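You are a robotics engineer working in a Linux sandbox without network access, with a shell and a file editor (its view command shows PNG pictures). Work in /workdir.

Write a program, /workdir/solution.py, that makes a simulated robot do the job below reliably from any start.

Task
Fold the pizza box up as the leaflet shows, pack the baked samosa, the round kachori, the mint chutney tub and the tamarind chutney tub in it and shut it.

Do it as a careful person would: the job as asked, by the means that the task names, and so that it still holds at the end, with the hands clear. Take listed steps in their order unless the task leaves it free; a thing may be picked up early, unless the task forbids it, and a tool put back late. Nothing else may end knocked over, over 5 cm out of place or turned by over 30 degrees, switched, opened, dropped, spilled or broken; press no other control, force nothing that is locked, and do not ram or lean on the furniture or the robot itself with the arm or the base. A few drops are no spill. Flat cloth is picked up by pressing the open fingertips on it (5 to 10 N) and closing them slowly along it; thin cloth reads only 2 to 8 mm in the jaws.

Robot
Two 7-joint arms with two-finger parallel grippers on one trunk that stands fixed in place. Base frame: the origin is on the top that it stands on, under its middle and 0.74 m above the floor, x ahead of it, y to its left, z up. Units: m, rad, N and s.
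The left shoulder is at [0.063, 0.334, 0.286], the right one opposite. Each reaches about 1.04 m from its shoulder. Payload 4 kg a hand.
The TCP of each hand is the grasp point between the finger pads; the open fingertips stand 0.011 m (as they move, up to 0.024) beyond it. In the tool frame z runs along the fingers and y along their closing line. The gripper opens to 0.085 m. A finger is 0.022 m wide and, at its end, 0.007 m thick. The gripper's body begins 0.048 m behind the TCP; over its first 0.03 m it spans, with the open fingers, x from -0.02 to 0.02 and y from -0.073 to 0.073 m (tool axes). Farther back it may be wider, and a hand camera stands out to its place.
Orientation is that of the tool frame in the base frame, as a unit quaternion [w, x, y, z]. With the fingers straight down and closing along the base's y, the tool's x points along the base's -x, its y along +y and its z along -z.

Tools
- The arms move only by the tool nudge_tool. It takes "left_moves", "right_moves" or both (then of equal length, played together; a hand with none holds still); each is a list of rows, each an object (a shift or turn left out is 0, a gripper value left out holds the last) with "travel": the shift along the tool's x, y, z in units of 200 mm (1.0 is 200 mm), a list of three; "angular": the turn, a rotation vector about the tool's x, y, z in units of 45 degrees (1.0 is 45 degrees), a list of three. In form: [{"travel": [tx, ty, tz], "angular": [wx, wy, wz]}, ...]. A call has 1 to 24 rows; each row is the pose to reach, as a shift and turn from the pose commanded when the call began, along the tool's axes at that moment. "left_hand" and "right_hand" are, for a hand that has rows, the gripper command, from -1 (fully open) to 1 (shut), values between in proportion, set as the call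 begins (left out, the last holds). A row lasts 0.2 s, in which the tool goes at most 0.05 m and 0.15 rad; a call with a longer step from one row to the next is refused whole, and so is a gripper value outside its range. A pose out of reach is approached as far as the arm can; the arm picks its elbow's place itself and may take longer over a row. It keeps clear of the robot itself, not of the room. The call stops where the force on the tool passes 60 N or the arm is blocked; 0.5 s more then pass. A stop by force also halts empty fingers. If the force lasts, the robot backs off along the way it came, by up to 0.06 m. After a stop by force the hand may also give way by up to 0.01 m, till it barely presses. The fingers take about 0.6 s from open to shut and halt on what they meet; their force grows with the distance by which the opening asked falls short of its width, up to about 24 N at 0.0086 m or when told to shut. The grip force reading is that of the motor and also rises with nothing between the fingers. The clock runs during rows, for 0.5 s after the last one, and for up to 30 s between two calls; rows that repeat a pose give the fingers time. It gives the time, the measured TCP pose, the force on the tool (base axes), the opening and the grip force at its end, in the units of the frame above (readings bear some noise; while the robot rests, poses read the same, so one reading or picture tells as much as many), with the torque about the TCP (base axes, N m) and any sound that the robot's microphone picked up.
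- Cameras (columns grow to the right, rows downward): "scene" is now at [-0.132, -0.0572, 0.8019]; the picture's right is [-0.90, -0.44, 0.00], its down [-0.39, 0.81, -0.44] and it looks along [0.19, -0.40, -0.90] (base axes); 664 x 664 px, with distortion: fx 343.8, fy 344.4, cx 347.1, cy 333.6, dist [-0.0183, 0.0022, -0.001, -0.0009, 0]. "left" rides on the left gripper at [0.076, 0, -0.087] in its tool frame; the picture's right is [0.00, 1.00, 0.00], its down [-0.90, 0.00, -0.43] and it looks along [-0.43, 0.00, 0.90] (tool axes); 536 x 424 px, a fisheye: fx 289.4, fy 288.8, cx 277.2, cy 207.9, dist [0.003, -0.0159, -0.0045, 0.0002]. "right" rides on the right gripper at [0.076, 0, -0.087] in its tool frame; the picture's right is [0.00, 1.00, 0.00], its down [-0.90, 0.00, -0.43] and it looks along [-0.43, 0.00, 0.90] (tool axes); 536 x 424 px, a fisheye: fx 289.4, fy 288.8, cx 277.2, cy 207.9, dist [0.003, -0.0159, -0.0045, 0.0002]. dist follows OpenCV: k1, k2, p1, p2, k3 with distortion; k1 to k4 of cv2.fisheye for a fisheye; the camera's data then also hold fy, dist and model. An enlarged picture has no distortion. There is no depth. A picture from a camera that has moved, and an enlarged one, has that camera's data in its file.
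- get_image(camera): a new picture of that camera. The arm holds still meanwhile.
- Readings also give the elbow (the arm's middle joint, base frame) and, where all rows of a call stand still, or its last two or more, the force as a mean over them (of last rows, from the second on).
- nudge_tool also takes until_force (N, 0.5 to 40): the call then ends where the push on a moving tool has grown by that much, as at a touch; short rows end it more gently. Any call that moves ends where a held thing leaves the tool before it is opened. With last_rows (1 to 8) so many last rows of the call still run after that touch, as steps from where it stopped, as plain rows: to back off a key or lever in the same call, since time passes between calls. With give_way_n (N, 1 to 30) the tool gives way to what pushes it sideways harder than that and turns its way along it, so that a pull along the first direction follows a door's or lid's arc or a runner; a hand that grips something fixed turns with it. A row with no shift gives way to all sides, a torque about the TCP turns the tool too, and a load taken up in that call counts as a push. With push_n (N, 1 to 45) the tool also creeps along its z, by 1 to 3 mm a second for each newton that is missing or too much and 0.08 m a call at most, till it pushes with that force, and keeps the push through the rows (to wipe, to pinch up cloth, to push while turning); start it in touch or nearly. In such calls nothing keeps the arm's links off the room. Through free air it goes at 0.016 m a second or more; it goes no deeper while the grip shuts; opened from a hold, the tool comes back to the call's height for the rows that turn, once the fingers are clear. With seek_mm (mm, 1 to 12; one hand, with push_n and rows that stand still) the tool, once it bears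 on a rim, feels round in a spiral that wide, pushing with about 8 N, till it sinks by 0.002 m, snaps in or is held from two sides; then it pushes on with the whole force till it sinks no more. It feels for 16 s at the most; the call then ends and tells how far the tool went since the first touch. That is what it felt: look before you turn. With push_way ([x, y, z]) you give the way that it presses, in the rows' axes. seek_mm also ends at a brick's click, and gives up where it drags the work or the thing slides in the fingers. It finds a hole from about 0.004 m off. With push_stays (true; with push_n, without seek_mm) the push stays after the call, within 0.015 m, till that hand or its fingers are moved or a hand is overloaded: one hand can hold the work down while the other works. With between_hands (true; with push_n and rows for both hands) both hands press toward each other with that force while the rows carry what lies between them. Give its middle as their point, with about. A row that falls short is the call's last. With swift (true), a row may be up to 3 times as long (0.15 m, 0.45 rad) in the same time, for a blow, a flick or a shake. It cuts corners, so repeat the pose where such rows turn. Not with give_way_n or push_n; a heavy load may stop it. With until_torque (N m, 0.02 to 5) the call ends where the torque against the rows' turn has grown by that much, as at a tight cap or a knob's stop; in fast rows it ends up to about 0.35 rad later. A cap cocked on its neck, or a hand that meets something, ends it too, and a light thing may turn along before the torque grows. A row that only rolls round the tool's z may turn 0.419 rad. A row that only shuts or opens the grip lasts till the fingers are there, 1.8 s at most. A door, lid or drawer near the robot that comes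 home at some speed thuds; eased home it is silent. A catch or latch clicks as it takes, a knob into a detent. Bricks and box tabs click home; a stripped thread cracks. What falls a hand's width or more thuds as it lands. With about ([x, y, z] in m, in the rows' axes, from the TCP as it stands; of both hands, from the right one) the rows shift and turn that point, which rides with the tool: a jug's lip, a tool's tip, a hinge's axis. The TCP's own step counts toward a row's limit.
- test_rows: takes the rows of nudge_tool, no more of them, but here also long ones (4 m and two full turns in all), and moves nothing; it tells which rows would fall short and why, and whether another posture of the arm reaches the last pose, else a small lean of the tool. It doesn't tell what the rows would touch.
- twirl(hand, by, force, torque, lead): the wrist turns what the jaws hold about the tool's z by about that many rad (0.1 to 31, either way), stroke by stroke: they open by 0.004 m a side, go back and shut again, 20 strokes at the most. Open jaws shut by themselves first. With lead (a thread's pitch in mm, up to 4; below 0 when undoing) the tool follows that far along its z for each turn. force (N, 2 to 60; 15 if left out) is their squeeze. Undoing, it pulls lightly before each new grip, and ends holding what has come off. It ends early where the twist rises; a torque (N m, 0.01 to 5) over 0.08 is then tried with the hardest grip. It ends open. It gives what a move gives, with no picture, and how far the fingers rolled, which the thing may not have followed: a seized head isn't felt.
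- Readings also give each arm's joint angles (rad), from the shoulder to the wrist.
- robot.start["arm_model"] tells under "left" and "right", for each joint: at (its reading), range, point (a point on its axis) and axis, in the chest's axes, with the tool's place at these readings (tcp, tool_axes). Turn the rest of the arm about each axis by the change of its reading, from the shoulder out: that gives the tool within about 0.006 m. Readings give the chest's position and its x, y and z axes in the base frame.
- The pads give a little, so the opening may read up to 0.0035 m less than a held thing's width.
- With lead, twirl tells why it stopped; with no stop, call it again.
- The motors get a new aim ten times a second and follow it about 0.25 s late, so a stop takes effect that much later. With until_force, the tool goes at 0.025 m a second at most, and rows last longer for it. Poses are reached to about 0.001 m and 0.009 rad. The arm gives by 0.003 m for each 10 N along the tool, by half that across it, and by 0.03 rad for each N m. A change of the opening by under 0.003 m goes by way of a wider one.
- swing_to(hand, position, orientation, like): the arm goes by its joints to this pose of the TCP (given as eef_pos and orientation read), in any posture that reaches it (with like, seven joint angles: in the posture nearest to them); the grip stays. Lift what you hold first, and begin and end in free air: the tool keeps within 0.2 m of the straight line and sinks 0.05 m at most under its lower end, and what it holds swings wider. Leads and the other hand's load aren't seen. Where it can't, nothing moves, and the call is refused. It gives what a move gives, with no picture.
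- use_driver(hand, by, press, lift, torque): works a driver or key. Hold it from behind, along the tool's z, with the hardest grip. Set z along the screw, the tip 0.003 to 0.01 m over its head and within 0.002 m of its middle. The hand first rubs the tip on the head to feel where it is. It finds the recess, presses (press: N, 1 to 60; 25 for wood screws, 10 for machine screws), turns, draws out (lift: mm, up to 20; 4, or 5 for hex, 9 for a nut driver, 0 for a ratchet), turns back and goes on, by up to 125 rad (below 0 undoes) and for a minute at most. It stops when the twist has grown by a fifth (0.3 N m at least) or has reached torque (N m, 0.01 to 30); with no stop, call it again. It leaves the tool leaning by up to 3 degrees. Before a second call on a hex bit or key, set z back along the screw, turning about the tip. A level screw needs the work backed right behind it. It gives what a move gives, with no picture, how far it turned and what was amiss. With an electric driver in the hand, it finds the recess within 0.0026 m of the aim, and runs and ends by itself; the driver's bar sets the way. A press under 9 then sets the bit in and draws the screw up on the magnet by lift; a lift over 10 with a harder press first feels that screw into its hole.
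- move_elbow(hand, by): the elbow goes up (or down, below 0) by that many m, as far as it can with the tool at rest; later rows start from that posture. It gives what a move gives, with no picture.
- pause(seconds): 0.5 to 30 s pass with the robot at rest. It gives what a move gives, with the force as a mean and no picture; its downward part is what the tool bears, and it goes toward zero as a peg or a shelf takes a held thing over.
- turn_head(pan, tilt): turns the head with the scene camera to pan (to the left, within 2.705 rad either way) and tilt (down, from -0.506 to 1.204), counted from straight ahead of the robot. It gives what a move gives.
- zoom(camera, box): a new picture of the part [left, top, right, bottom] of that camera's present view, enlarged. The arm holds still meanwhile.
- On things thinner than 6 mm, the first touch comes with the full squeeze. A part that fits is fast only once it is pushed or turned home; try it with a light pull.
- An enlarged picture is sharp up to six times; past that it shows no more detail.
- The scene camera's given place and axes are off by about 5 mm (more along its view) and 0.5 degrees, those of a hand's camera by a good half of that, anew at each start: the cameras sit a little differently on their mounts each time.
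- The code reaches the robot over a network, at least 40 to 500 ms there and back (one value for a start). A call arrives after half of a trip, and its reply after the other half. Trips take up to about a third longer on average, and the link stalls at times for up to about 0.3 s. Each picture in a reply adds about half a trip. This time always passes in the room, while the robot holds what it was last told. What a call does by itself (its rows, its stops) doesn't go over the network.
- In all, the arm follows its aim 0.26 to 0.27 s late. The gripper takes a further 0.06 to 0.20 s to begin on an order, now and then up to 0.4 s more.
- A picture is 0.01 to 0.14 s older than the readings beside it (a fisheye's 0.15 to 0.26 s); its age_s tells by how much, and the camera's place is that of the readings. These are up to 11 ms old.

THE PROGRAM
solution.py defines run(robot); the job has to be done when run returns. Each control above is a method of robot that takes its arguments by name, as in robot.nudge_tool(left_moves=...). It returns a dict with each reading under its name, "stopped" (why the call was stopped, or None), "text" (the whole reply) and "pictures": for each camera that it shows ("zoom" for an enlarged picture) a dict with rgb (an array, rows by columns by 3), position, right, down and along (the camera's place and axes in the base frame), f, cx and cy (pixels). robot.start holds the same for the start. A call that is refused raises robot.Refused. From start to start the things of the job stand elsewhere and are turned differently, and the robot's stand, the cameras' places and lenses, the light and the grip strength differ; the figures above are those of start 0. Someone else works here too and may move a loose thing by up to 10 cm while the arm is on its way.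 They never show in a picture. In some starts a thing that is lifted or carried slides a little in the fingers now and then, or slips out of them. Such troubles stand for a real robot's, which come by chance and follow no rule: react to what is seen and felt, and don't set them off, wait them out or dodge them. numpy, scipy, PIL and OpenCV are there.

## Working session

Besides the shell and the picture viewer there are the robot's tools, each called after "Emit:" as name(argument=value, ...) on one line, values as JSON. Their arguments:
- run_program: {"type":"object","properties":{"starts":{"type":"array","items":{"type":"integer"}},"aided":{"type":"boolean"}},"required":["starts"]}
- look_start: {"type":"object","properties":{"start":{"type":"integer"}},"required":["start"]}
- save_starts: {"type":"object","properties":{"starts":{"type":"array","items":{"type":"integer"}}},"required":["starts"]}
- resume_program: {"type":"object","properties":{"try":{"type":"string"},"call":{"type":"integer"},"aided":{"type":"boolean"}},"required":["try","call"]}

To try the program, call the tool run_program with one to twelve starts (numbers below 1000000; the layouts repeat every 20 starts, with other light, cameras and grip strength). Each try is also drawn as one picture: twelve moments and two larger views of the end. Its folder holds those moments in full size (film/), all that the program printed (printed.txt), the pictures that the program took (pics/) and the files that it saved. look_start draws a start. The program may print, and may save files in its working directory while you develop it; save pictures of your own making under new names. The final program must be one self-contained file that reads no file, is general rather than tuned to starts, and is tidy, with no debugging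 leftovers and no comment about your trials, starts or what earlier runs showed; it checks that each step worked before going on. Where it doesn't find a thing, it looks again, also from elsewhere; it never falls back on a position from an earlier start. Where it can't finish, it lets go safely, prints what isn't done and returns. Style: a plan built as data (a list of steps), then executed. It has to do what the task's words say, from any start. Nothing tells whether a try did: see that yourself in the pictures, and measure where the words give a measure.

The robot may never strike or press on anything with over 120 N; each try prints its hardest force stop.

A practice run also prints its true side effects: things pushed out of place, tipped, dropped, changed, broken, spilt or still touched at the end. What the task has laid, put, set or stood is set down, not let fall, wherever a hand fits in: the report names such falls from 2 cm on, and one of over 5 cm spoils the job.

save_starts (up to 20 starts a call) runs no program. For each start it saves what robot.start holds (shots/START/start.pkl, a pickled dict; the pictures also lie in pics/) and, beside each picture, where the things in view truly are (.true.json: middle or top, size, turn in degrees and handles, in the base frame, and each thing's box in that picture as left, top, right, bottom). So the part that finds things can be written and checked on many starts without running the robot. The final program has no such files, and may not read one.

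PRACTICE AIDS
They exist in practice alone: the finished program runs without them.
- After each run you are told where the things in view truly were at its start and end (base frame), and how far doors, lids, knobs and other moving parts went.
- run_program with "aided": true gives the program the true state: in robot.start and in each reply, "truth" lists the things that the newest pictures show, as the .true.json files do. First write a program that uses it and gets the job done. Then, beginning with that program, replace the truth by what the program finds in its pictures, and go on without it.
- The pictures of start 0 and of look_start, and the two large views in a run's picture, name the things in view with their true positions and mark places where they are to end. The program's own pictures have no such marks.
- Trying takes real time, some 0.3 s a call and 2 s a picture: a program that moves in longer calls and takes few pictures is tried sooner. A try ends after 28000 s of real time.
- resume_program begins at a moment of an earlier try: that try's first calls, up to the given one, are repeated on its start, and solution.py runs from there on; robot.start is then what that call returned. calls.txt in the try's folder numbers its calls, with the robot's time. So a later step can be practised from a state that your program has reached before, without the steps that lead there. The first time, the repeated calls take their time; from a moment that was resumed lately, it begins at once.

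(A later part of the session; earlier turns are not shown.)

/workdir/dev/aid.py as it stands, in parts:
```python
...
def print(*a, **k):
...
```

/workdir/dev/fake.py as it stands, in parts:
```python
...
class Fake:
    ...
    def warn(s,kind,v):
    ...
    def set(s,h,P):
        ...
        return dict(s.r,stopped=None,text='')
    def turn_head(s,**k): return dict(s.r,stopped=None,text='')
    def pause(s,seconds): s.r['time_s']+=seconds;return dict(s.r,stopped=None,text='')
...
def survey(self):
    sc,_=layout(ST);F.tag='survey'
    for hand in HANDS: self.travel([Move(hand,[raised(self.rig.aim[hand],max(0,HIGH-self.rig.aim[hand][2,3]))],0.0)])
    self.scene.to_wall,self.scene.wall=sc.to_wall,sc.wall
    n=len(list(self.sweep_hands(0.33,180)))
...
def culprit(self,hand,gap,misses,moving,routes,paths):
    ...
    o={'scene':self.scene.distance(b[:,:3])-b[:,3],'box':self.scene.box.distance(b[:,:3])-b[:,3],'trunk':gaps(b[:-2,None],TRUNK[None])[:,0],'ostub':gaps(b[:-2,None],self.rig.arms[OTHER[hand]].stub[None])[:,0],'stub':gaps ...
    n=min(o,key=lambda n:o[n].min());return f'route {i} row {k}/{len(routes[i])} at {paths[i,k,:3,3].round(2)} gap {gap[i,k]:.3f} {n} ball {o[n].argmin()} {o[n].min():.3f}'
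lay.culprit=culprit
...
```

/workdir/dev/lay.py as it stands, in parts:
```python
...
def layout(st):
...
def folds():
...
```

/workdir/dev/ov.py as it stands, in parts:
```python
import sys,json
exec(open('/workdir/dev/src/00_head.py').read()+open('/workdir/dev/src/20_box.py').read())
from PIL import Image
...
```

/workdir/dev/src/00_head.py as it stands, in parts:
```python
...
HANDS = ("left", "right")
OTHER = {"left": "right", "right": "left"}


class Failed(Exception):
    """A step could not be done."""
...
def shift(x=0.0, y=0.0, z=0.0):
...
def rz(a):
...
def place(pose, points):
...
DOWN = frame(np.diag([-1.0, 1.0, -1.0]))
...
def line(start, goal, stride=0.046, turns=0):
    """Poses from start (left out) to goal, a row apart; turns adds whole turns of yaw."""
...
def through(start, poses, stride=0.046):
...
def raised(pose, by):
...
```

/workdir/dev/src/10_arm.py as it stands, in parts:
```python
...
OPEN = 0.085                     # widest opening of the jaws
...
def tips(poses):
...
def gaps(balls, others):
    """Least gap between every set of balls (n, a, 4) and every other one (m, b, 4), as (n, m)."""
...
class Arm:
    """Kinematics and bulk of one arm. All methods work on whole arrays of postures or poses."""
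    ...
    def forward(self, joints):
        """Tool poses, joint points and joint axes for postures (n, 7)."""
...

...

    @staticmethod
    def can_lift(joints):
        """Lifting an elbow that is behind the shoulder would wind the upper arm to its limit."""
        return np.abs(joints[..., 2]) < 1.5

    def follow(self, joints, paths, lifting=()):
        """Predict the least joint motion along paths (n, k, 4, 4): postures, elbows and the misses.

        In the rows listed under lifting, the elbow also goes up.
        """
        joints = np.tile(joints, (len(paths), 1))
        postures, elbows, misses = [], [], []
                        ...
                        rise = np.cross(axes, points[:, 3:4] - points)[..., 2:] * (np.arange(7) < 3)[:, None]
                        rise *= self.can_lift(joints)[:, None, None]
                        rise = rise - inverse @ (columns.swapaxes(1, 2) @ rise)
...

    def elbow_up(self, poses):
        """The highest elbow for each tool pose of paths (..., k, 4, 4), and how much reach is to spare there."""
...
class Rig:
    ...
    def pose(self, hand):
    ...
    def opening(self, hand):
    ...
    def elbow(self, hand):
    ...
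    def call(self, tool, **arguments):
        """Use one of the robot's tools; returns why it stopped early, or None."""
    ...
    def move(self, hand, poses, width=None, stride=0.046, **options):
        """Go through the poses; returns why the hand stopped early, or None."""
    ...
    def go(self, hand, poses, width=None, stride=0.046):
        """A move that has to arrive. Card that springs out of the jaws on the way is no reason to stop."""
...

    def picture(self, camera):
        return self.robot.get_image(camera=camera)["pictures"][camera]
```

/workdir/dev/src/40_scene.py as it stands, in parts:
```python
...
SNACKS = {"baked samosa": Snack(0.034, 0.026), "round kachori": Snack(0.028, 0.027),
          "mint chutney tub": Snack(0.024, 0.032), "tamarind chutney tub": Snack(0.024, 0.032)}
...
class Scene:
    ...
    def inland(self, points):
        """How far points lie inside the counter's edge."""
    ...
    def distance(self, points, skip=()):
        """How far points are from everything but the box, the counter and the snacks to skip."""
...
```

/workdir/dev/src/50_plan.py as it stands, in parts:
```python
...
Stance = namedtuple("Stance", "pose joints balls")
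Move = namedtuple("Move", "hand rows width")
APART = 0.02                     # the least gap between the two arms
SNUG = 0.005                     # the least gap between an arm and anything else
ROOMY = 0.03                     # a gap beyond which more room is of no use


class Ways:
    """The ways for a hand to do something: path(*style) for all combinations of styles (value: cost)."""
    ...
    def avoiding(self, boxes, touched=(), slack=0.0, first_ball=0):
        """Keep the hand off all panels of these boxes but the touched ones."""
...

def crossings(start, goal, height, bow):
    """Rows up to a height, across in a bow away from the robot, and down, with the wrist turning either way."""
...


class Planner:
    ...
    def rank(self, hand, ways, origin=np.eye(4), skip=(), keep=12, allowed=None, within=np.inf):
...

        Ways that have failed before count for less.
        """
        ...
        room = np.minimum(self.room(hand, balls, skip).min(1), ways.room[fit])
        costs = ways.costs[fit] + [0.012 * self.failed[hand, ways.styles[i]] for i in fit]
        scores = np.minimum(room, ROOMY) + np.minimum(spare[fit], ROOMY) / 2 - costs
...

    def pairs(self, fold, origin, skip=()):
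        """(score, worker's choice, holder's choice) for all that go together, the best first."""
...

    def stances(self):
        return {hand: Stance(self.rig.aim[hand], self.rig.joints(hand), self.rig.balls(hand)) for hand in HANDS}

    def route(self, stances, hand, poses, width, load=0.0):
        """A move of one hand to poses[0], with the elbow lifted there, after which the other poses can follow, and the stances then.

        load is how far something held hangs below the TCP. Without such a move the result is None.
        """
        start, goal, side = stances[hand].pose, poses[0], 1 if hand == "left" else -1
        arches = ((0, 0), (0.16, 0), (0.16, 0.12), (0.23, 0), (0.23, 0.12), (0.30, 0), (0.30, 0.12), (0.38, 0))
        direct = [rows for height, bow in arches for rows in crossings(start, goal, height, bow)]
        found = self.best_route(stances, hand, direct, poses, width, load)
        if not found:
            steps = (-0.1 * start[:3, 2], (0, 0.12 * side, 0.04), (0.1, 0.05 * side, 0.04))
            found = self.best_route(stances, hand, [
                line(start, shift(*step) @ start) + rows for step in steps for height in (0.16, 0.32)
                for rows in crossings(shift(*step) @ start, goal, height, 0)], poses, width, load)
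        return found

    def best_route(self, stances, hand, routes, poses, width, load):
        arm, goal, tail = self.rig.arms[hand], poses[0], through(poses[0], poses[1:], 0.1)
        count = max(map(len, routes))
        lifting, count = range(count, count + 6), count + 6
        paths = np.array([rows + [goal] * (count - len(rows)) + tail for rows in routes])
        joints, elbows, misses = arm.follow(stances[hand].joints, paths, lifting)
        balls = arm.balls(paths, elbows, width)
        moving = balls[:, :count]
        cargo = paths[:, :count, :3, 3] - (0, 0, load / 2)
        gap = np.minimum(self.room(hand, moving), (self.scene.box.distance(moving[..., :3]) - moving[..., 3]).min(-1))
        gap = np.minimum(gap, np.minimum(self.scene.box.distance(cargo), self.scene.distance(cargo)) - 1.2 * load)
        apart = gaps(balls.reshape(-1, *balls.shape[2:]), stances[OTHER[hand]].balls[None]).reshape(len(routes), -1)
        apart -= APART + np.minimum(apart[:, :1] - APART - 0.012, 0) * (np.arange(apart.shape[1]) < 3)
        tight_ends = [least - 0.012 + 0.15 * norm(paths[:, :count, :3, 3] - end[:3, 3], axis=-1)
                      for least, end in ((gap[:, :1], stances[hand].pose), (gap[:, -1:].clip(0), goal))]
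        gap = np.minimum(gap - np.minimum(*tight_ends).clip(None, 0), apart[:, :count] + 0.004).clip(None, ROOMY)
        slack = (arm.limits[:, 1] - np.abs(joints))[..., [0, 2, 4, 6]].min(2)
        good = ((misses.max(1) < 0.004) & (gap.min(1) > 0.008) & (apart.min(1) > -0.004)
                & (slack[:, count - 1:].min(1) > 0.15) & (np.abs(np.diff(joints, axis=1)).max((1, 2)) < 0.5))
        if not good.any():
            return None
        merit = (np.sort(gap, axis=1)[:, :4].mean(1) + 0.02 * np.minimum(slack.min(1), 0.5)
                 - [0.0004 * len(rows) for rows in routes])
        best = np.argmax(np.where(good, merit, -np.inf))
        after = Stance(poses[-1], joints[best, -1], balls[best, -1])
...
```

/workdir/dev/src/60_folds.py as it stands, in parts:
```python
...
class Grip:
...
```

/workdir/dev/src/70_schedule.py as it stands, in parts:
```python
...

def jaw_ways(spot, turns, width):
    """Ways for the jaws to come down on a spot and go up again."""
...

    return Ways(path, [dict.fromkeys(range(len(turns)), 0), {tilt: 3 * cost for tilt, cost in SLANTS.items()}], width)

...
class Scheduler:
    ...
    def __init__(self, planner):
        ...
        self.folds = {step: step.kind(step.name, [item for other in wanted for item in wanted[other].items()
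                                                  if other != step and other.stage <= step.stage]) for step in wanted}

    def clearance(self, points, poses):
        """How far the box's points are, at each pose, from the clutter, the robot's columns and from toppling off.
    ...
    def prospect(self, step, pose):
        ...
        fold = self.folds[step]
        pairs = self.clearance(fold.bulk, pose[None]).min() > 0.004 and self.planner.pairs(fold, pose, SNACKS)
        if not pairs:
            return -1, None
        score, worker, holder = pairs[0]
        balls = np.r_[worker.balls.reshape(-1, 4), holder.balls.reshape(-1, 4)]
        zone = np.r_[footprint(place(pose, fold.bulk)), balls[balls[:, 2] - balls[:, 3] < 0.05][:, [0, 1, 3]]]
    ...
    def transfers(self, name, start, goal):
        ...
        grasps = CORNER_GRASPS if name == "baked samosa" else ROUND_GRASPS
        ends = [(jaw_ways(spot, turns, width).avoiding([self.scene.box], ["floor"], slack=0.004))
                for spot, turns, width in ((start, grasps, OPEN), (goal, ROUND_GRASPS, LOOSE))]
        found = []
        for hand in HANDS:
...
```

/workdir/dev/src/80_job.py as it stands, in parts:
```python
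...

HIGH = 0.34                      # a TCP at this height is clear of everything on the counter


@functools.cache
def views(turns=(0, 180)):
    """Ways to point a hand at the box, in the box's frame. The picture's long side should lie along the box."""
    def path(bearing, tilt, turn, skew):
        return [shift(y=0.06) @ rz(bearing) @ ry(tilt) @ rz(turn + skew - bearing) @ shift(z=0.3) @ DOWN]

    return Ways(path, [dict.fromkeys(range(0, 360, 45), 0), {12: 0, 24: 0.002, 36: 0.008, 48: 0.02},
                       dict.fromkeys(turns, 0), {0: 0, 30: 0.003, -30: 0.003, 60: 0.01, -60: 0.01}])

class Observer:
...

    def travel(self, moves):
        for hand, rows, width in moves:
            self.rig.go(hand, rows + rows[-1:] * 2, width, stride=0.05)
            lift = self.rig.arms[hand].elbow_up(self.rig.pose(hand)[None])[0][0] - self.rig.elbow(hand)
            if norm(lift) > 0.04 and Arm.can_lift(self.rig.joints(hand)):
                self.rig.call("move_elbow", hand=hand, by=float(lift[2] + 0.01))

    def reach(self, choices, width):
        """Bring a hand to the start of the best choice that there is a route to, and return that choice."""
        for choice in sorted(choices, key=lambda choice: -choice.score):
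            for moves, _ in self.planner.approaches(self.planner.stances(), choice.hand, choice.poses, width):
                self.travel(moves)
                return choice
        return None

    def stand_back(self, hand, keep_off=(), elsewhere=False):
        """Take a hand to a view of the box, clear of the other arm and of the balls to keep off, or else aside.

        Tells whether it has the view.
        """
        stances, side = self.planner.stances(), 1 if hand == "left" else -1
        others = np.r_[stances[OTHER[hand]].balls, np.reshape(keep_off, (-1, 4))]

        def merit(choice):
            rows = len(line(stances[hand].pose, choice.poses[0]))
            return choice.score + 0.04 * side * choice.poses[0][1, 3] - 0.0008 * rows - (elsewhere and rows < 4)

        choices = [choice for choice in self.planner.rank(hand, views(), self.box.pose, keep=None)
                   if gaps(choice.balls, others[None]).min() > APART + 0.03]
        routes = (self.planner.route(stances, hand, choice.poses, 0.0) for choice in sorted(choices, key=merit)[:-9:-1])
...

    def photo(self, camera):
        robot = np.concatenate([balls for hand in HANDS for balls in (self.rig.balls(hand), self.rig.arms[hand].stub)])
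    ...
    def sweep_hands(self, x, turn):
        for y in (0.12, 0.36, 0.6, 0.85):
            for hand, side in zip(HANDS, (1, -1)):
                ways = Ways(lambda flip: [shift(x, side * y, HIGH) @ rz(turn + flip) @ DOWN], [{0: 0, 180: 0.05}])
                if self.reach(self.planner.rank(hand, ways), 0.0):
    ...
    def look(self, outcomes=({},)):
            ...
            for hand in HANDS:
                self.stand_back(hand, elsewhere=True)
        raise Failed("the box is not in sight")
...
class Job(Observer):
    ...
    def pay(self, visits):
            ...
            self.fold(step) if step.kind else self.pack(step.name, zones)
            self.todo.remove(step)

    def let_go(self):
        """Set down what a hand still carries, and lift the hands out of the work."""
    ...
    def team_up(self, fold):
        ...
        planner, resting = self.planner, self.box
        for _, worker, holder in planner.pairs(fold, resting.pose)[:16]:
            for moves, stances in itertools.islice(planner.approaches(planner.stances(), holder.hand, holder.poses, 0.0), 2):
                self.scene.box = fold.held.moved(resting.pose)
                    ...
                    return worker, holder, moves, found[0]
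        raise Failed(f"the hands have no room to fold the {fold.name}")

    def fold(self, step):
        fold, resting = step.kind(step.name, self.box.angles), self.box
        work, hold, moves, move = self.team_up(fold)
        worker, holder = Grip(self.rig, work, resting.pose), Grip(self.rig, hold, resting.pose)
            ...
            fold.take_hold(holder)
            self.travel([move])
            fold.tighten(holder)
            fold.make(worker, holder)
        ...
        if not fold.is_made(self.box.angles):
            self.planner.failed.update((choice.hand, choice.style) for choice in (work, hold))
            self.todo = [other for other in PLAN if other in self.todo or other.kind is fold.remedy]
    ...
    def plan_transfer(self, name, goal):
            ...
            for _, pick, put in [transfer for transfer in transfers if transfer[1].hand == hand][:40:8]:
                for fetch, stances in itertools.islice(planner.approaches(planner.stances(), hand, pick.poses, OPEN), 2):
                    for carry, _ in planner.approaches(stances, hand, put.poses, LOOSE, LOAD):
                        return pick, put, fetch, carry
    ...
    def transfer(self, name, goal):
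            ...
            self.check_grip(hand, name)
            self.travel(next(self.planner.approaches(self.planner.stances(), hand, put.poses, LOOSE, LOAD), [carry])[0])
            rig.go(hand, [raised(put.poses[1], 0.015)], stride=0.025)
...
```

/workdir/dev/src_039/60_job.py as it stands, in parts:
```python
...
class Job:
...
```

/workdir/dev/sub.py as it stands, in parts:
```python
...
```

```bash
cd /workdir/dev; cat > /tmp/ed.py <<'EOF'
from sub import sub
a=open('src/50_plan.py').read()
old=a[a.index('    def route(self'):]
sub('50_plan.py',old,'''    def route(self, stances, hand, poses, width, load=0.0):
        """Moves of one hand to poses[0], after which the other poses can follow, and the stances then; or None.

        The elbow is lifted after each move. load is how far something held hangs below the TCP.
        """
        start, goal, side = stances[hand].pose, poses[0], SIDE[hand]
        arches = ((0, 0), (0.16, 0), (0.16, 0.12), (0.23, 0), (0.23, 0.12), (0.30, 0), (0.30, 0.12), (0.38, 0))
        direct = [rows for height, bow in arches for rows in crossings(start, goal, height, bow)]
        asides = [shift(*step) @ start for step in (-0.1 * start[:3, 2], (0, 0.12 * side, 0.04), (0.1, 0.05 * side, 0.04))]
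        devious = [line(start, aside) + rows for aside in asides for height in (0.16, 0.32) for rows in crossings(aside, goal, height, 0)]
        tries = (self.best_route(stances, hand, [np.array_split(rows, legs) for rows in routes if len(rows) >= legs], poses, width, load)
                 for routes, legs in ((direct, 1), (direct[2:] + devious, 2)))
        return next(filter(None, tries), None)

    def best_route(self, stances, hand, routes, poses, width, load):
        arm, goal = self.rig.arms[hand], poses[0]
        lengths = [max(map(len, legs)) + LIFTING for legs in zip(*routes)]
        count, lifting = sum(lengths), [end - row - 1 for end in np.cumsum(lengths) for row in range(LIFTING)]
        paths = np.array([[leg[min(row, len(leg) - 1)] for leg, length in zip(legs, lengths) for row in range(length)]
                          + through(goal, poses[1:], 0.1) for legs in routes])
        joints, elbows, misses = arm.follow(stances[hand].joints, paths, lifting)
        balls = arm.balls(paths, elbows, width)
        moving = balls[:, :count]
        cargo = paths[:, :count, :3, 3] - (0, 0, load / 2)
        gap = np.minimum(self.room(hand, moving), (self.scene.box.distance(moving[..., :3]) - moving[..., 3]).min(-1))
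        gap = np.minimum(gap, np.minimum(self.scene.box.distance(cargo), self.scene.distance(cargo)) - 1.2 * load)
        apart = gaps(balls.reshape(-1, *balls.shape[2:]), stances[OTHER[hand]].balls[None]).reshape(len(routes), -1)
        apart -= APART + np.minimum(apart[:, :1] - APART - 0.012, 0) * (np.arange(apart.shape[1]) < 3)
        tight_ends = [least - 0.012 + 0.15 * norm(paths[:, :count, :3, 3] - end[:3, 3], axis=-1)
                      for least, end in ((gap[:, :1], stances[hand].pose), (gap[:, -1:].clip(0), goal))]
        gap = np.minimum(gap - np.minimum(*tight_ends).clip(None, 0), apart[:, :count] + 0.004).clip(None, ROOMY)
        slack = (arm.limits[:, 1] - np.abs(joints))[..., [0, 2, 4, 6]].min(2)
        good = ((misses.max(1) < 0.004) & (gap.min(1) > 0.008) & (apart.min(1) > -0.004)
                & (slack[:, count - 1:].min(1) > 0.15) & (np.abs(np.diff(joints, axis=1)).max((1, 2)) < 0.5))
        if not good.any():
            return None
        merit = (np.sort(gap, axis=1)[:, :4].mean(1) + 0.02 * np.minimum(slack.min(1), 0.5)
                 - [0.0004 * sum(map(len, legs)) for legs in routes])
        best = np.argmax(np.where(good, merit, -np.inf))
        after = Stance(poses[-1], joints[best, -1], balls[best, -1])
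        return [Move(hand, list(leg), None if load else width) for leg in routes[best]], {**stances, hand: after}

    def retreats(self, stances, hand, ways, origin=np.eye(4), keep_off=(), least_rows=0):
        """Routes to the best of some poses in free air that are clear of the other arm and of the balls to keep off."""
        others = np.r_[stances[OTHER[hand]].balls, np.reshape(keep_off, (-1, 4))]

        def merit(choice):
            rows = len(line(stances[hand].pose, choice.poses[0]))
            return choice.score + 0.04 * SIDE[hand] * choice.poses[0][1, 3] - 0.0008 * rows - (rows < least_rows)

        choices = [choice for choice in self.rank(hand, ways, origin, keep=None) if gaps(choice.balls, others[None]).min() > APART + 0.03]
        return filter(None, (self.route(stances, hand, choice.poses, 0.0) for choice in sorted(choices, key=merit)[:-7:-1]))

    def approaches(self, stances, choice, width, load=0.0):
        """Moves that bring a hand to the start of its choice, the other making way if it has to, and the stances after."""
        other = OTHER[choice.hand]
        starts = [([], stances)] * bool(gaps(choice.balls, stances[other].balls[None]).min() > APART - 0.01)
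        for aside, before in itertools.chain(starts, itertools.islice(self.retreats(stances, other, rests(other), keep_off=choice.balls), 2)):
            found = self.route(before, choice.hand, choice.poses, width, load)
            if found:
                yield aside + found[0], found[1]

    def can_swing(self, hand, posture):
        """Whether a hand can go by its joints to another posture without coming near anything."""
        arm = self.rig.arms[hand]
        poses, points, _ = arm.forward(np.linspace(self.rig.joints(hand), posture, 12))
        balls = arm.balls(poses, points[:, 3], self.rig.opening(hand))
        return min(self.room(hand, balls).min(), (self.scene.box.distance(balls[..., :3]) - balls[..., 3]).min(),
                   gaps(balls, self.rig.balls(OTHER[hand])[None]).min()) > ROOMY
''')
sub('50_plan.py','''def crossings(''','''@functools.cache
def rests(hand):
    """Ways for a hand to wait high up on its own side."""
    spots = {(0.42, 0.30): 0, (0.38, 0.55): 0.01, (0.25, 0.72): 0.02, (0.08, 0.82): 0.03, (0.50, 0.12): 0, (0.30, 0.08): 0.01}
    return Ways(lambda spot, yaw: [shift(spot[0], SIDE[hand] * spot[1], HIGH) @ rz(yaw) @ DOWN], [spots, dict.fromkeys((0, 90, 180, 270), 0)])


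def crossings(''')
sub('50_plan.py','''ROOMY = 0.03                     # a gap beyond which more room is of no use
''','''ROOMY = 0.03                     # a gap beyond which more room is of no use
HIGH = 0.34                      # a TCP at this height is clear of everything on the counter
LIFTING = 5                      # rows that stand for the lifting of an elbow
''')
sub('80_job.py','''HIGH = 0.34                      # a TCP at this height is clear of everything on the counter


''','')
sub('00_head.py','''OTHER = {"left": "right", "right": "left"}
''','''OTHER, SIDE = {"left": "right", "right": "left"}, {"left": 1, "right": -1}
''')
sub('10_arm.py','''    @staticmethod
    def can_lift(joints):
        """Lifting an elbow that is behind the shoulder would wind the upper arm to its limit."""
        return np.abs(joints[..., 2]) < 1.5
''','''    @staticmethod
    def is_wound(joints):
        """Whether the upper arm has rolled so far that lifting the elbow would take it to its limit."""
        return np.abs(joints[..., 2]) > np.pi / 2

    @staticmethod
    def unwound(joints):
        """The other posture of the shoulder that puts the arm in the same place."""
        half_turn = np.pi * np.sign(joints[2])
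        return np.r_[joints[0] - half_turn, -joints[1], joints[2] - half_turn, joints[3:]]
''')
sub('10_arm.py','rise *= self.can_lift(joints)[:, None, None]','rise *= ~self.is_wound(joints)[:, None, None]')
sub('10_arm.py','''    def picture(self, camera):''','''    def swing(self, hand, posture):
        """Change to another posture at the same pose."""
        stopped = self.call("swing_to", hand=hand, position=self.reading[hand + "_eef_pos"],
                            orientation=self.reading[hand + "_orientation"], like=posture.tolist())
        if not (stopped or "").startswith("refused"):
            self.aim[hand] = self.pose(hand)

    def picture(self, camera):''')
a=open('src/80_job.py').read()
old=a[a.index('    def travel(self'):a.index('    def photo(self')]
sub('80_job.py',old,'''    def travel(self, moves):
        rig = self.rig
        for hand, rows, width in moves:
            rig.go(hand, rows + rows[-1:] * 2, width, stride=0.05)
            unwound = Arm.unwound(rig.joints(hand))
            if Arm.is_wound(rig.joints(hand)) and rig.laden != hand and rig.aim[hand][2, 3] > 0.2 and self.planner.can_swing(hand, unwound):
                rig.swing(hand, unwound)
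            lift = rig.arms[hand].elbow_up(rig.pose(hand)[None])[0][0] - rig.elbow(hand)
            if norm(lift) > 0.04 and not Arm.is_wound(rig.joints(hand)):
                rig.call("move_elbow", hand=hand, by=float(lift[2] + 0.01))

    def reach(self, choices, width):
        """Bring a hand to the start of the best choice that there is a route to, and return that choice."""
        for choice in sorted(choices, key=lambda choice: -choice.score):
            for moves, _ in self.planner.approaches(self.planner.stances(), choice, width):
                self.travel(moves)
                return choice
        return None

    def stand_back(self, hand, keep_off=(), least_rows=0):
        """Take a hand to a view of the box, or else aside, or at least up. Tells whether it has the view."""
        planner, stances = self.planner, self.planner.stances()
        view = next(planner.retreats(stances, hand, views(), self.box.pose, keep_off, least_rows), None)
        found = (view or next(planner.retreats(stances, hand, rests(hand), keep_off=keep_off), None)
                 or planner.route(stances, hand, [raised(stances[hand].pose, HIGH - stances[hand].pose[2, 3])], 0.0))
        self.travel(found[0] if found else [])
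        return bool(view)

''')
sub('80_job.py','self.stand_back(hand, elsewhere=True)','self.stand_back(hand, least_rows=4)')
sub('80_job.py','''            for hand, side in zip(HANDS, (1, -1)):
                ways = Ways(lambda flip: [shift(x, side * y, HIGH)''','''            for hand in HANDS:
                ways = Ways(lambda flip: [shift(x, SIDE[hand] * y, HIGH)''')
sub('80_job.py','planner.approaches(planner.stances(), holder.hand, holder.poses, 0.0), 2)','planner.approaches(planner.stances(), holder, 0.0), 2)')
sub('80_job.py','work, hold, moves, move = self.team_up(fold)','work, hold, to_hold, to_work = self.team_up(fold)')
sub('80_job.py','''        self.travel(moves)
        self.check_box(holder.hand)''','''        self.travel(to_hold)
        self.check_box(holder.hand)''')
sub('80_job.py','self.travel([move])\n            fold.tighten','self.travel(to_work)\n            fold.tighten')
sub('80_job.py','planner.approaches(planner.stances(), hand, pick.poses, OPEN), 2)','planner.approaches(planner.stances(), pick, OPEN), 2)')
sub('80_job.py','planner.approaches(stances, hand, put.poses, LOOSE, LOAD)','planner.approaches(stances, put, LOOSE, LOAD)')
sub('80_job.py','self.planner.approaches(self.planner.stances(), hand, put.poses, LOOSE, LOAD)','self.planner.approaches(self.planner.stances(), put, LOOSE, LOAD)')
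s=open('/workdir/dev/fake.py').read()
s=s.replace("    def turn_head(s","""    def swing_to(s,hand,position,orientation,like):
        s.q[hand]=np.array(like);s.set(hand,s.aim[hand]);s.r['time_s']+=8;s.warn('swing',0);return dict(s.r,stopped=None,text='')
    def turn_head(s""").replace("{len(routes[i])}","{sum(map(len,routes[i]))}")
open('/workdir/dev/fake.py','w').write(s)
EOF
PYTHONPATH=. python3 /tmp/ed.py
export OMP_NUM_THREADS=1; (timeout 280 python3 -u fake.py -v -s1 14 1 > /tmp/f1.txt 2>&1 &); timeout 280 python3 -u fake.py -v -s1 2 19 > /tmp/f2.txt 2>&1; cat /tmp/f1.txt /tmp/f2.txt | grep -v "^   survey" | cut -c1-270 | awk '/why/{n=0} /^        /{n++; if(n>2) next} {print}'
```

```text
start 14
  survey 8 photos 35
      why survey plan_transfer 0 [miss gap apart slack jump] gap0 gapN apartN
      why survey/transfer baked samosa plan_transfer 0 [miss gap apart slack jump] gap0 gapN apartN
Setback: no hand can move the baked samosa
      why survey plan_transfer 0 [miss gap apart slack jump] gap0 gapN apartN
      why survey/transfer round kachori plan_transfer 0 [miss gap apart slack jump] gap0 gapN apartN
Setback: no hand can move the round kachori
Stopped: no hand can move the round kachori. Not done: pack the round kachori, pack the mint chutney tub, pack the tamarind chutney tub, fold the lid
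     ! ('survey/transfer baked samosa', 'swing in put_aside>transfer') 0.0
     ! ('survey/fold right front ear', 'room left clutter 1 ball 14 in make>go') 0.002
     ! ('survey/fold right front ear', 'snack left in make>go') 0.002
     ! ('survey/fold flap/stand_back right', 'far in run') -0.572
   time 853 calls 312 lifts 31 pics 88 cpu 66
start 1
  survey 8 photos 39
      why survey plan_transfer 0 [miss gap apart slack jump] gap0 gapN apartN
      why survey/transfer mint chutney tub plan_transfer 0 [miss gap apart slack jump] gap0 gapN apartN
Setback: no hand can move the mint chutney tub
      why survey plan_transfer 0 [miss gap apart slack jump] gap0 gapN apartN
      why survey/transfer mint chutney tub plan_transfer 0 [miss gap apart slack jump] gap0 gapN apartN
Setback: no hand can move the mint chutney tub
Stopped: no hand can move the mint chutney tub. Not done: pack the mint chutney tub, pack the tamarind chutney tub, fold the lid
     ! ('survey/fold left front ear', 'room left clutter 0 ball 30 in make>go') -0.001
     ! ('survey/fold right wing/stand_back left', 'far in run') -0.419
     ! ('survey/transfer round kachori', 'room left clutter 0 ball 6 in pack>transfer') -0.001
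     ! ('survey/transfer mint chutney tub', 'room left clutter 0 ball 29 in transfer>travel') -0.005
   time 785 calls 277 lifts 35 pics 75 cpu 47
start 2
  survey 8 photos 37
      why survey/fold left side team_up 128 [miss gap apart slack jump] gap0 gapN apartN
         left False [0.5 0.5 0.  0.5 0. ] 0.03 0.03 0.03 [ 0.23 -0.29  0.27] [ 0.26 -0.32  0.1 ] [1.4 0.6 0.  1.3 0.2 0.9 1.9] [ 2.   1.   0.8  1.7  0.   0.1 -0.9] route 4 row 44/24 at [ 0.26 -0.32  0.1 ] gap -0.096 trunk ball 29 -0.108
         left False [0.5 0.5 0.  0.5 0. ] 0.03 0.03 0.061 [ 0.23 -0.29  0.27] [ 0.26 -0.32  0.1 ] [1.4 0.6 0.  1.3 0.2 0.9 1.9] [ 2.   1.   0.8  1.7  0.   0.1 -0.9] route 4 row 44/24 at [ 0.26 -0.32  0.1 ] gap -0.096 trunk ball 29 -0.108
Setback: the hands have no room to fold the left side
      why survey/fold right wing team_up 100 [miss gap apart slack jump] gap0 gapN apartN
         right False [1.  0.6 0.4 1.  0.4] 0.03 0.03 0.214 [ 0.22 -0.2   0.3 ] [ 0.38 -0.55  0.34] [ 1.4 -0.1  0.1  2.1  0.4  1.4  2.1] [ 1.5 -0.5  1.6  1.6  0.5  1.5  3.1] route 14 row 3/12 at [ 0.26 -0.28  0.38] gap 0.030 scene ball 35 0.067
         left False [0.5 0.5 0.  0.5 0. ] 0.03 0.028 0.038 [ 0.36 -0.21  0.27] [ 0.25 -0.22  0.14] [ 1.   0.6  0.2  1.1 -0.5  1.3  2.2] [ 1.7  0.7  0.3  1.6  0.7  0.7 -1.8] route 12 row 26/30 at [ 0.25 -0.22  0.26] gap -0.086 trunk ball 27 -0.086
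Setback: the hands have no room to fold the right wing
Stopped: the hands have no room to fold the right wing. Not done: fold the right wing, fold the flap, pack the baked samosa, pack the round kachori, pack the mint chutney tub, pack the tamarind chutney tub, fold the lid
   time 668 calls 237 lifts 29 pics 74 cpu 90
start 19
      why survey reach 0 [miss gap apart slack jump] gap0 gapN apartN
      why survey reach 0 [miss gap apart slack jump] gap0 gapN apartN
      why survey reach 0 [miss gap apart slack jump] gap0 gapN apartN
  survey 5 photos 28
      why survey/fold right side team_up 128 [miss gap apart slack jump] gap0 gapN apartN
         left False [0.5 0.5 0.  0.5 0. ] 0.03 0.028 0.024 [ 0.28 -0.21  0.27] [ 0.31 -0.37  0.1 ] [ 1.   0.4 -0.2  1.5 -0.1  0.8  0.8] [ 1.7  1.   0.6  1.5  0.4  0.2 -1.1] route 14 row 21/22 at [ 0.31 -0.37  0.1 ] gap -0.027 trunk ball 29 -0.033
         left False [0.5 0.5 0.  0.5 0. ] 0.03 0.03 0.04 [ 0.28 -0.21  0.27] [ 0.31 -0.37  0.1 ] [ 1.   0.4 -0.2  1.5 -0.1  0.8  0.8] [ 1.7  1.   0.6  1.5  0.4  0.2 -1.1] route 14 row 21/22 at [ 0.31 -0.37  0.1 ] gap -0.027 trunk ball 29 -0.033
Setback: the hands have no room to fold the right side
      why survey/fold right side team_up 128 [miss gap apart slack jump] gap0 gapN apartN
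         left False [0.5 0.9 0.7 0.5 0.5] 0.03 0.03 0.029 [ 0.28 -0.21  0.27] [ 0.28 -0.37  0.1 ] [ 1.1  0.4  0.   1.5 -0.3  0.8  1.4] [ 1.7  0.9  0.6  1.6  0.   0.  -0.6] route 14 row 21/24 at [ 0.28 -0.37  0.18] gap -0.029 trunk ball 29 -0.029
         left False [0.5 0.6 0.  0.5 0.5] 0.03 0.03 0.044 [ 0.28 -0.21  0.27] [ 0.28 -0.37  0.1 ] [ 1.1  0.4  0.   1.5 -0.3  0.8  1.4] [ 1.7  0.9  0.6  1.6  0.   0.  -0.6] route 14 row 21/24 at [ 0.28 -0.37  0.18] gap -0.029 trunk ball 29 -0.029
Setback: the hands have no room to fold the right side
Stopped: the hands have no room to fold the right side. Not done: fold the right side, fold the left front ear, fold the right front ear, fold the left back ear, fold the right back ear, fold the front wall, fold the left back ear, fold the right back ear, fold the back
   time 221 calls 94 lifts 7 pics 31 cpu 83
```

```bash
cd /workdir/dev; cat > /tmp/ed.py <<'EOF'
from sub import sub
sub('50_plan.py','[0.012 * self.failed[hand, ways.styles[i]] for i in fit]','[0.012 * self.failed[hand, ways.styles[i][-2:]] for i in fit]')
sub('50_plan.py','''    def pairs(self''','''    def frown_on(self, *choices):
        self.failed.update((choice.hand, choice.style[-2:]) for choice in choices)

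    def pairs(self''')
sub('50_plan.py','Ways that have failed before count for less.','Ways like those that were frowned on count for less.')
a=open('src/50_plan.py').read()
old=a[a.index('    def pairs(self'):a.index('    def stances(self')]
sub('50_plan.py',old,'''    def pair(self, fold, origin, skip=()):
        """The best (score, worker's choice, holder's choice) that go together, or None."""
        def off_the_brink(poses):
            low = tips(poses)[..., 2] < 0.008
            return ~(low & (np.abs(self.scene.inland(tips(poses)) + 0.017) < 0.018)).any(1)

        def supported(poses):
            return self.scene.inland(tips(poses[:, -1])) > fold.footing

        found = []
        for hand in HANDS:
            workers = self.rank(hand, fold.work, origin, skip, 12, off_the_brink, fold.ranges[0])
            holders = workers and self.rank(OTHER[hand], fold.holds, origin, skip, 120, supported, fold.ranges[1])
            if holders:
                bodies = np.array([choice.balls[-1] for choice in holders])
                for worker in workers:
                    apart = gaps(worker.balls[fold.together], bodies).min(0) - APART
                    found += [(worker.score + holder.score + min(gap, ROOMY), worker, holder) for holder, gap in zip(holders, apart) if gap > 0]
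        return max(found, key=lambda pair: pair[0], default=None)

''')
a=open('src/80_job.py').read()
old=a[a.index('        for _, worker, holder in planner.pairs(fold'):a.index('        raise Failed(f"the hands have no room')]
sub('80_job.py',old,'''        for _, worker, holder in itertools.islice(iter(lambda: planner.pair(fold, resting.pose), None), 14):
            for to_hold, stances in itertools.islice(planner.approaches(planner.stances(), holder, 0.0), 2):
                self.scene.box = fold.held.moved(resting.pose)
                found = planner.route(stances, worker.hand, worker.poses, 0.0)
                self.scene.box = resting
                if found:
                    return worker, holder, to_hold, found[0]
                planner.frown_on(worker)
            planner.frown_on(holder)
''')
sub('80_job.py','self.planner.failed.update((choice.hand, choice.style) for choice in (work, hold))','self.planner.frown_on(work, hold)')
sub('80_job.py','''            self.todo.remove(step)
''','''            self.todo.remove(step)
            self.planner.failed.clear()
''')
sub('70_schedule.py','''        pairs = self.clearance(fold.bulk, pose[None]).min() > 0.004 and self.planner.pairs(fold, pose, SNACKS)
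        if not pairs:
            return -1, None
        score, worker, holder = pairs[0]
''','''        pair = self.clearance(fold.bulk, pose[None]).min() > 0.004 and self.planner.pair(fold, pose, SNACKS)
        if not pair:
            return -1, None
        score, worker, holder = pair
        for ways in self.puts * (step.kind is Shut):
            score = min(score, 3 * max([put.score for hand in HANDS for put in self.planner.rank(hand, ways, pose, SNACKS)], default=-1))
''')
sub('70_schedule.py','''if other != step and other.stage <= step.stage]) for step in wanted}
''','''if other != step and other.stage <= step.stage]) for step in wanted}
        self.puts = [jaw_ways(slot, ROUND_GRASPS[1::2], LOOSE, self.folds[PLAN[-1]].box) for slot in SLOTS.values()]
''')
sub('70_schedule.py','def jaw_ways(spot, turns, width):','def jaw_ways(spot, turns, width, box):')
sub('70_schedule.py','''    return Ways(path, [dict.fromkeys(range(len(turns)), 0), {tilt: 3 * cost for tilt, cost in SLANTS.items()}], width)''','''    ways = Ways(path, [dict.fromkeys(range(len(turns)), 0), {tilt: 3 * cost for tilt, cost in SLANTS.items()}], width)
    return ways.avoiding([box], ["floor"], slack=0.004)''')
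sub('70_schedule.py','''        ends = [(jaw_ways(spot, turns, width).avoiding([self.scene.box], ["floor"], slack=0.004))
                for spot, turns, width in ((start, grasps, OPEN), (goal, ROUND_GRASPS, LOOSE))]
''','''        ends = jaw_ways(start, grasps, OPEN, self.scene.box), jaw_ways(goal, ROUND_GRASPS, LOOSE, self.scene.box)
''')
EOF
PYTHONPATH=. python3 /tmp/ed.py; cat > /tmp/t.py <<'EOF'
import sys;sys.path.insert(0,'/workdir/dev')
from lay import *
sc,rig=layout(1);S=Scheduler(Planner(rig,sc))
for w in S.puts: print((w.room-w.costs).reshape(4,5)*1000)
EOF
python3 /tmp/t.py
```

```text
[[  6.699  -2.901  -4.249 -19.802 -21.683]
 [  6.699  -4.249   5.055 -21.683  -2.982]
 [  6.699  -4.249  -2.901 -21.683 -19.802]
 [  6.699   5.055  -4.249  -2.982 -21.683]]
[[  4.789  -4.249  -5.952 -21.683 -22.804]
 [  4.789   3.083  -5.952  -4.907 -22.804]
 [  4.789  -5.952  -4.249 -22.804 -21.683]
 [  4.789  -5.952   3.083 -22.804  -4.907]]
[[  6.699  -4.249   5.055 -21.683  -2.982]
 [  6.699  -2.901  -4.249 -19.802 -21.683]
 [  6.699   5.055  -4.249  -2.982 -21.683]
 [  6.699  -4.249  -2.901 -21.683 -19.802]]
[[  4.789   3.083  -5.952  -4.907 -22.804]
 [  4.789  -4.249  -5.952 -21.683 -22.804]
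 [  4.789  -5.952   3.083 -22.804  -4.907]
 [  4.789  -5.952  -4.249 -22.804 -21.683]]
```

```bash
cd /workdir/dev; PYTHONPATH=. python3 -c "
from sub import sub
sub('70_schedule.py','[\"floor\"], slack=0.004)','[\"floor\"], slack=0.008)')"
export OMP_NUM_THREADS=1; (timeout 280 python3 -u fake.py -v -s1 14 1 > /tmp/f1.txt 2>&1 &); timeout 280 python3 -u fake.py -v -s1 2 19 > /tmp/f2.txt 2>&1; cat /tmp/f1.txt /tmp/f2.txt | grep -v "^   survey" | cut -c1-270 | awk '/why/{n=0} /^        /{n++; if(n>2) next} {print}'
```

```text
start 14
  survey 8 photos 35
The box is folded, packed and shut.
     ! ('survey/fold right front ear', 'room left clutter 1 ball 14 in make>go') 0.002
     ! ('survey/fold right front ear', 'snack left in make>go') 0.002
     ! ('survey/fold flap/stand_back right', 'far in run') -0.572
   time 959 calls 349 lifts 40 pics 90 cpu 66
start 1
  survey 8 photos 39
      why survey plan_transfer 24 [miss gap apart slack jump] gap0 gapN apartN
         left False [1. 0. 0. 1. 0.] 0.03 0.03 0.474 [ 0.32 -0.16  0.21] [0.42 0.3  0.34] [ 0.8  0.5  0.   2.1  1.3 -0.6 -2. ] [ 0.8  0.1  0.8  1.6  3.  -1.4 -3.1] route 0 row 0/11 at [ 0.33 -0.12  0.22] gap 0.030 box ball 0 0.041
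         left False [0.9 0.  0.  1.  0. ] 0.03 0.03 0.54 [ 0.32 -0.16  0.21] [0.38 0.55 0.34] [ 0.8  0.5  0.   2.1  1.3 -0.6 -2. ] [-0.2  0.2  0.5  1.6  3.  -1.4  2.3] route 11 row 0/42 at [ 0.32 -0.16  0.24] gap 0.030 box ball 1 0.030
      why survey plan_transfer 60 [miss gap apart slack jump] gap0 gapN apartN
         left False [1. 0. 0. 1. 0.] 0.03 0.03 0.474 [ 0.32 -0.16  0.21] [0.42 0.3  0.34] [ 0.8  0.5  0.   2.1  1.3 -0.6 -2. ] [ 0.8  0.1  0.8  1.6  3.  -1.4 -3.1] route 0 row 0/11 at [ 0.33 -0.12  0.22] gap 0.030 box ball 0 0.041
         left False [0.9 0.  0.  1.  0. ] 0.03 0.03 0.54 [ 0.32 -0.16  0.21] [0.38 0.55 0.34] [ 0.8  0.5  0.   2.1  1.3 -0.6 -2. ] [-0.2  0.2  0.5  1.6  3.  -1.4  2.3] route 11 row 0/42 at [ 0.32 -0.16  0.24] gap 0.030 box ball 1 0.030
      why survey plan_transfer 36 [miss gap apart slack jump] gap0 gapN apartN
         left False [1. 0. 0. 1. 0.] 0.03 0.03 0.474 [ 0.32 -0.16  0.21] [0.42 0.3  0.34] [ 0.8  0.5  0.   2.1  1.3 -0.6 -2. ] [ 0.8  0.1  0.8  1.6  3.  -1.4 -3.1] route 0 row 0/11 at [ 0.33 -0.12  0.22] gap 0.030 box ball 0 0.041
         left False [0.9 0.  0.  1.  0. ] 0.03 0.03 0.54 [ 0.32 -0.16  0.21] [0.38 0.55 0.34] [ 0.8  0.5  0.   2.1  1.3 -0.6 -2. ] [-0.2  0.2  0.5  1.6  3.  -1.4  2.3] route 11 row 0/42 at [ 0.32 -0.16  0.24] gap 0.030 box ball 1 0.030
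      why survey plan_transfer 36 [miss gap apart slack jump] gap0 gapN apartN
         left False [1. 0. 0. 1. 0.] 0.03 0.03 0.474 [ 0.32 -0.16  0.21] [0.42 0.3  0.34] [ 0.8  0.5  0.   2.1  1.3 -0.6 -2. ] [ 0.8  0.1  0.8  1.6  3.  -1.4 -3.1] route 0 row 0/11 at [ 0.33 -0.12  0.22] gap 0.030 box ball 0 0.041
         left False [0.9 0.  0.  1.  0. ] 0.03 0.03 0.54 [ 0.32 -0.16  0.21] [0.38 0.55 0.34] [ 0.8  0.5  0.   2.1  1.3 -0.6 -2. ] [-0.2  0.2  0.5  1.6  3.  -1.4  2.3] route 11 row 0/42 at [ 0.32 -0.16  0.24] gap 0.030 box ball 1 0.030
start 2
  survey 8 photos 37
      why survey/fold left side team_up 34 [miss gap apart slack jump] gap0 gapN apartN
         left False [0.5 0.5 0.  0.5 0. ] 0.03 0.03 0.03 [ 0.23 -0.29  0.27] [ 0.26 -0.32  0.1 ] [1.4 0.6 0.  1.3 0.2 0.9 1.9] [ 2.   1.   0.8  1.7  0.   0.1 -0.9] route 4 row 44/24 at [ 0.26 -0.32  0.1 ] gap -0.096 trunk ball 29 -0.108
         left False [0.5 0.5 0.  0.5 0. ] 0.03 0.03 0.044 [ 0.23 -0.29  0.27] [ 0.26 -0.32  0.1 ] [1.4 0.6 0.  1.3 0.2 0.9 1.9] [ 1.7  0.8  0.4  1.5  0.4  0.3 -1.1] route 14 row 30/31 at [ 0.26 -0.32  0.1 ] gap -0.049 trunk ball 29 -0.058
      why survey/fold front wall team_up 112 [miss gap apart slack jump] gap0 gapN apartN
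         left False [0.5 0.5 0.  0.5 0. ] 0.03 0.03 0.049 [ 0.31 -0.28  0.29] [ 0.3  -0.29  0.1 ] [ 1.2  0.7  0.1  0.9 -0.1  1.4  2. ] [ 1.6  0.8  0.4  1.6  0.6  0.4 -1.4] route 14 row 31/32 at [ 0.3  -0.29  0.1 ] gap -0.063 trunk ball 29 -0.063
         left False [0.5 0.5 0.  0.5 0. ] 0.03 0.03 0.051 [ 0.31 -0.28  0.29] [ 0.3  -0.29  0.1 ] [ 1.2  0.7  0.1  0.9 -0.1  1.4  2. ] [ 1.6  0.8  0.4  1.6  0.6  0.4 -1.4] route 14 row 31/32 at [ 0.3  -0.29  0.1 ] gap -0.063 trunk ball 29 -0.063
Setback: the hands have no room to fold the front wall
The box is folded, packed and shut.
   time 791 calls 282 lifts 38 pics 78 cpu 65
start 19
      why survey reach 0 [miss gap apart slack jump] gap0 gapN apartN
      why survey reach 0 [miss gap apart slack jump] gap0 gapN apartN
      why survey reach 0 [miss gap apart slack jump] gap0 gapN apartN
  survey 5 photos 28
      why survey/fold left back ear team_up 0 [miss gap apart slack jump] gap0 gapN apartN
Setback: the hands have no room to fold the left back ear
      why survey plan_transfer 0 [miss gap apart slack jump] gap0 gapN apartN
The box is folded, packed and shut.
     ! ('survey/fold right back ear', 'room left clutter 0 ball 29 in make>go') -0.05
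   time 898 calls 350 lifts 26 pics 92 cpu 71
```

```bash
cd /workdir/dev; cat > /tmp/ed.py <<'EOF'
from sub import sub
sub('50_plan.py','((direct, 1), (direct[2:] + devious, 2)))','((direct, 1), (direct[:8] + devious, 2), (direct, 5)))')
sub('50_plan.py','''        good = ((misses.max(1) < 0.004) & (gap.min(1) > 0.008) & (apart.min(1) > -0.004)
''','''        bent_back = (joints[:, count - 1:, 5].min(1) < 0.05) & (stances[hand].joints[5] > 0)
        good = ((misses.max(1) < 0.004) & (gap.min(1) > 0.008) & (apart.min(1) > -0.004) & ~bent_back
''')
sub('50_plan.py','''        tries = (self.best_route(stances, hand, [np.array_split(rows, legs) for rows in routes if len(rows) >= legs], poses, width, load)
''','''        tries = (self.best_route(stances, hand, [np.array_split(rows + [goal] * (legs - len(rows)), legs) for rows in routes], poses, width, load)
''')
sub('10_arm.py','''        """The other posture of the shoulder that puts the arm in the same place."""
        half_turn = np.pi * np.sign(joints[2])
        return np.r_[joints[0] - half_turn, -joints[1], joints[2] - half_turn, joints[3:]]
''','''        """The posture that puts the arm in the same place with the upper arm not wound and the wrist not bent back."""
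        joints = joints.copy()
        for first, twisted in ((0, Arm.is_wound(joints)), (4, joints[5] < 0)):
            if twisted:
                joints[first:first + 3] = joints[first:first + 3] * (1, -1, 1) + (np.pi, 0, np.pi)
        return (joints + np.pi) % (2 * np.pi) - np.pi
''')
sub('80_job.py','''            unwound = Arm.unwound(rig.joints(hand))
            if Arm.is_wound(rig.joints(hand)) and rig.laden != hand and rig.aim[hand][2, 3] > 0.2 and self.planner.can_swing(hand, unwound):
                rig.swing(hand, unwound)
''','''            self.unwind(hand)
''')
sub('80_job.py','''    def reach(self''','''    def unwind(self, hand):
        rig, posture = self.rig, Arm.unwound(self.rig.joints(hand))
        if norm(posture - rig.joints(hand)) > 1 and rig.laden != hand and rig.aim[hand][2, 3] > 0.18 and self.planner.can_swing(hand, posture):
            rig.swing(hand, posture)

    def reach(self''')
a=open('src/80_job.py').read()
old=a[a.index('    def stand_back(self'):a.index('    def photo(self')]
sub('80_job.py',old,'''    def stand_back(self, hand, keep_off=(), least_rows=0):
        """Take a hand to a view of the box, or else aside. Tells whether it has the view."""
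        planner = self.planner
        for rise in (0.08, 0.12, 0):
            stances = planner.stances()
            view = next(planner.retreats(stances, hand, views(), self.box.pose, keep_off, least_rows), None)
            found = view or next(planner.retreats(stances, hand, rests(hand), keep_off=keep_off), None)
            higher = not found and rise and planner.route(stances, hand, [raised(stances[hand].pose, rise)], 0.0)
            self.travel((found or higher or [[]])[0])
            if not higher:
                return bool(view)

''')
EOF
PYTHONPATH=. python3 /tmp/ed.py
export OMP_NUM_THREADS=1; (timeout 280 python3 -u fake.py -v -s1 1 3 > /tmp/f1.txt 2>&1 &); timeout 280 python3 -u fake.py -v -s1 2 19 > /tmp/f2.txt 2>&1; cat /tmp/f1.txt /tmp/f2.txt | grep -v "^   survey" | cut -c1-270 | awk '/why/{n=0} /^        /{n++; if(n>2) next} {print}'
```

```text
grep: (standard input): binary file matches
```

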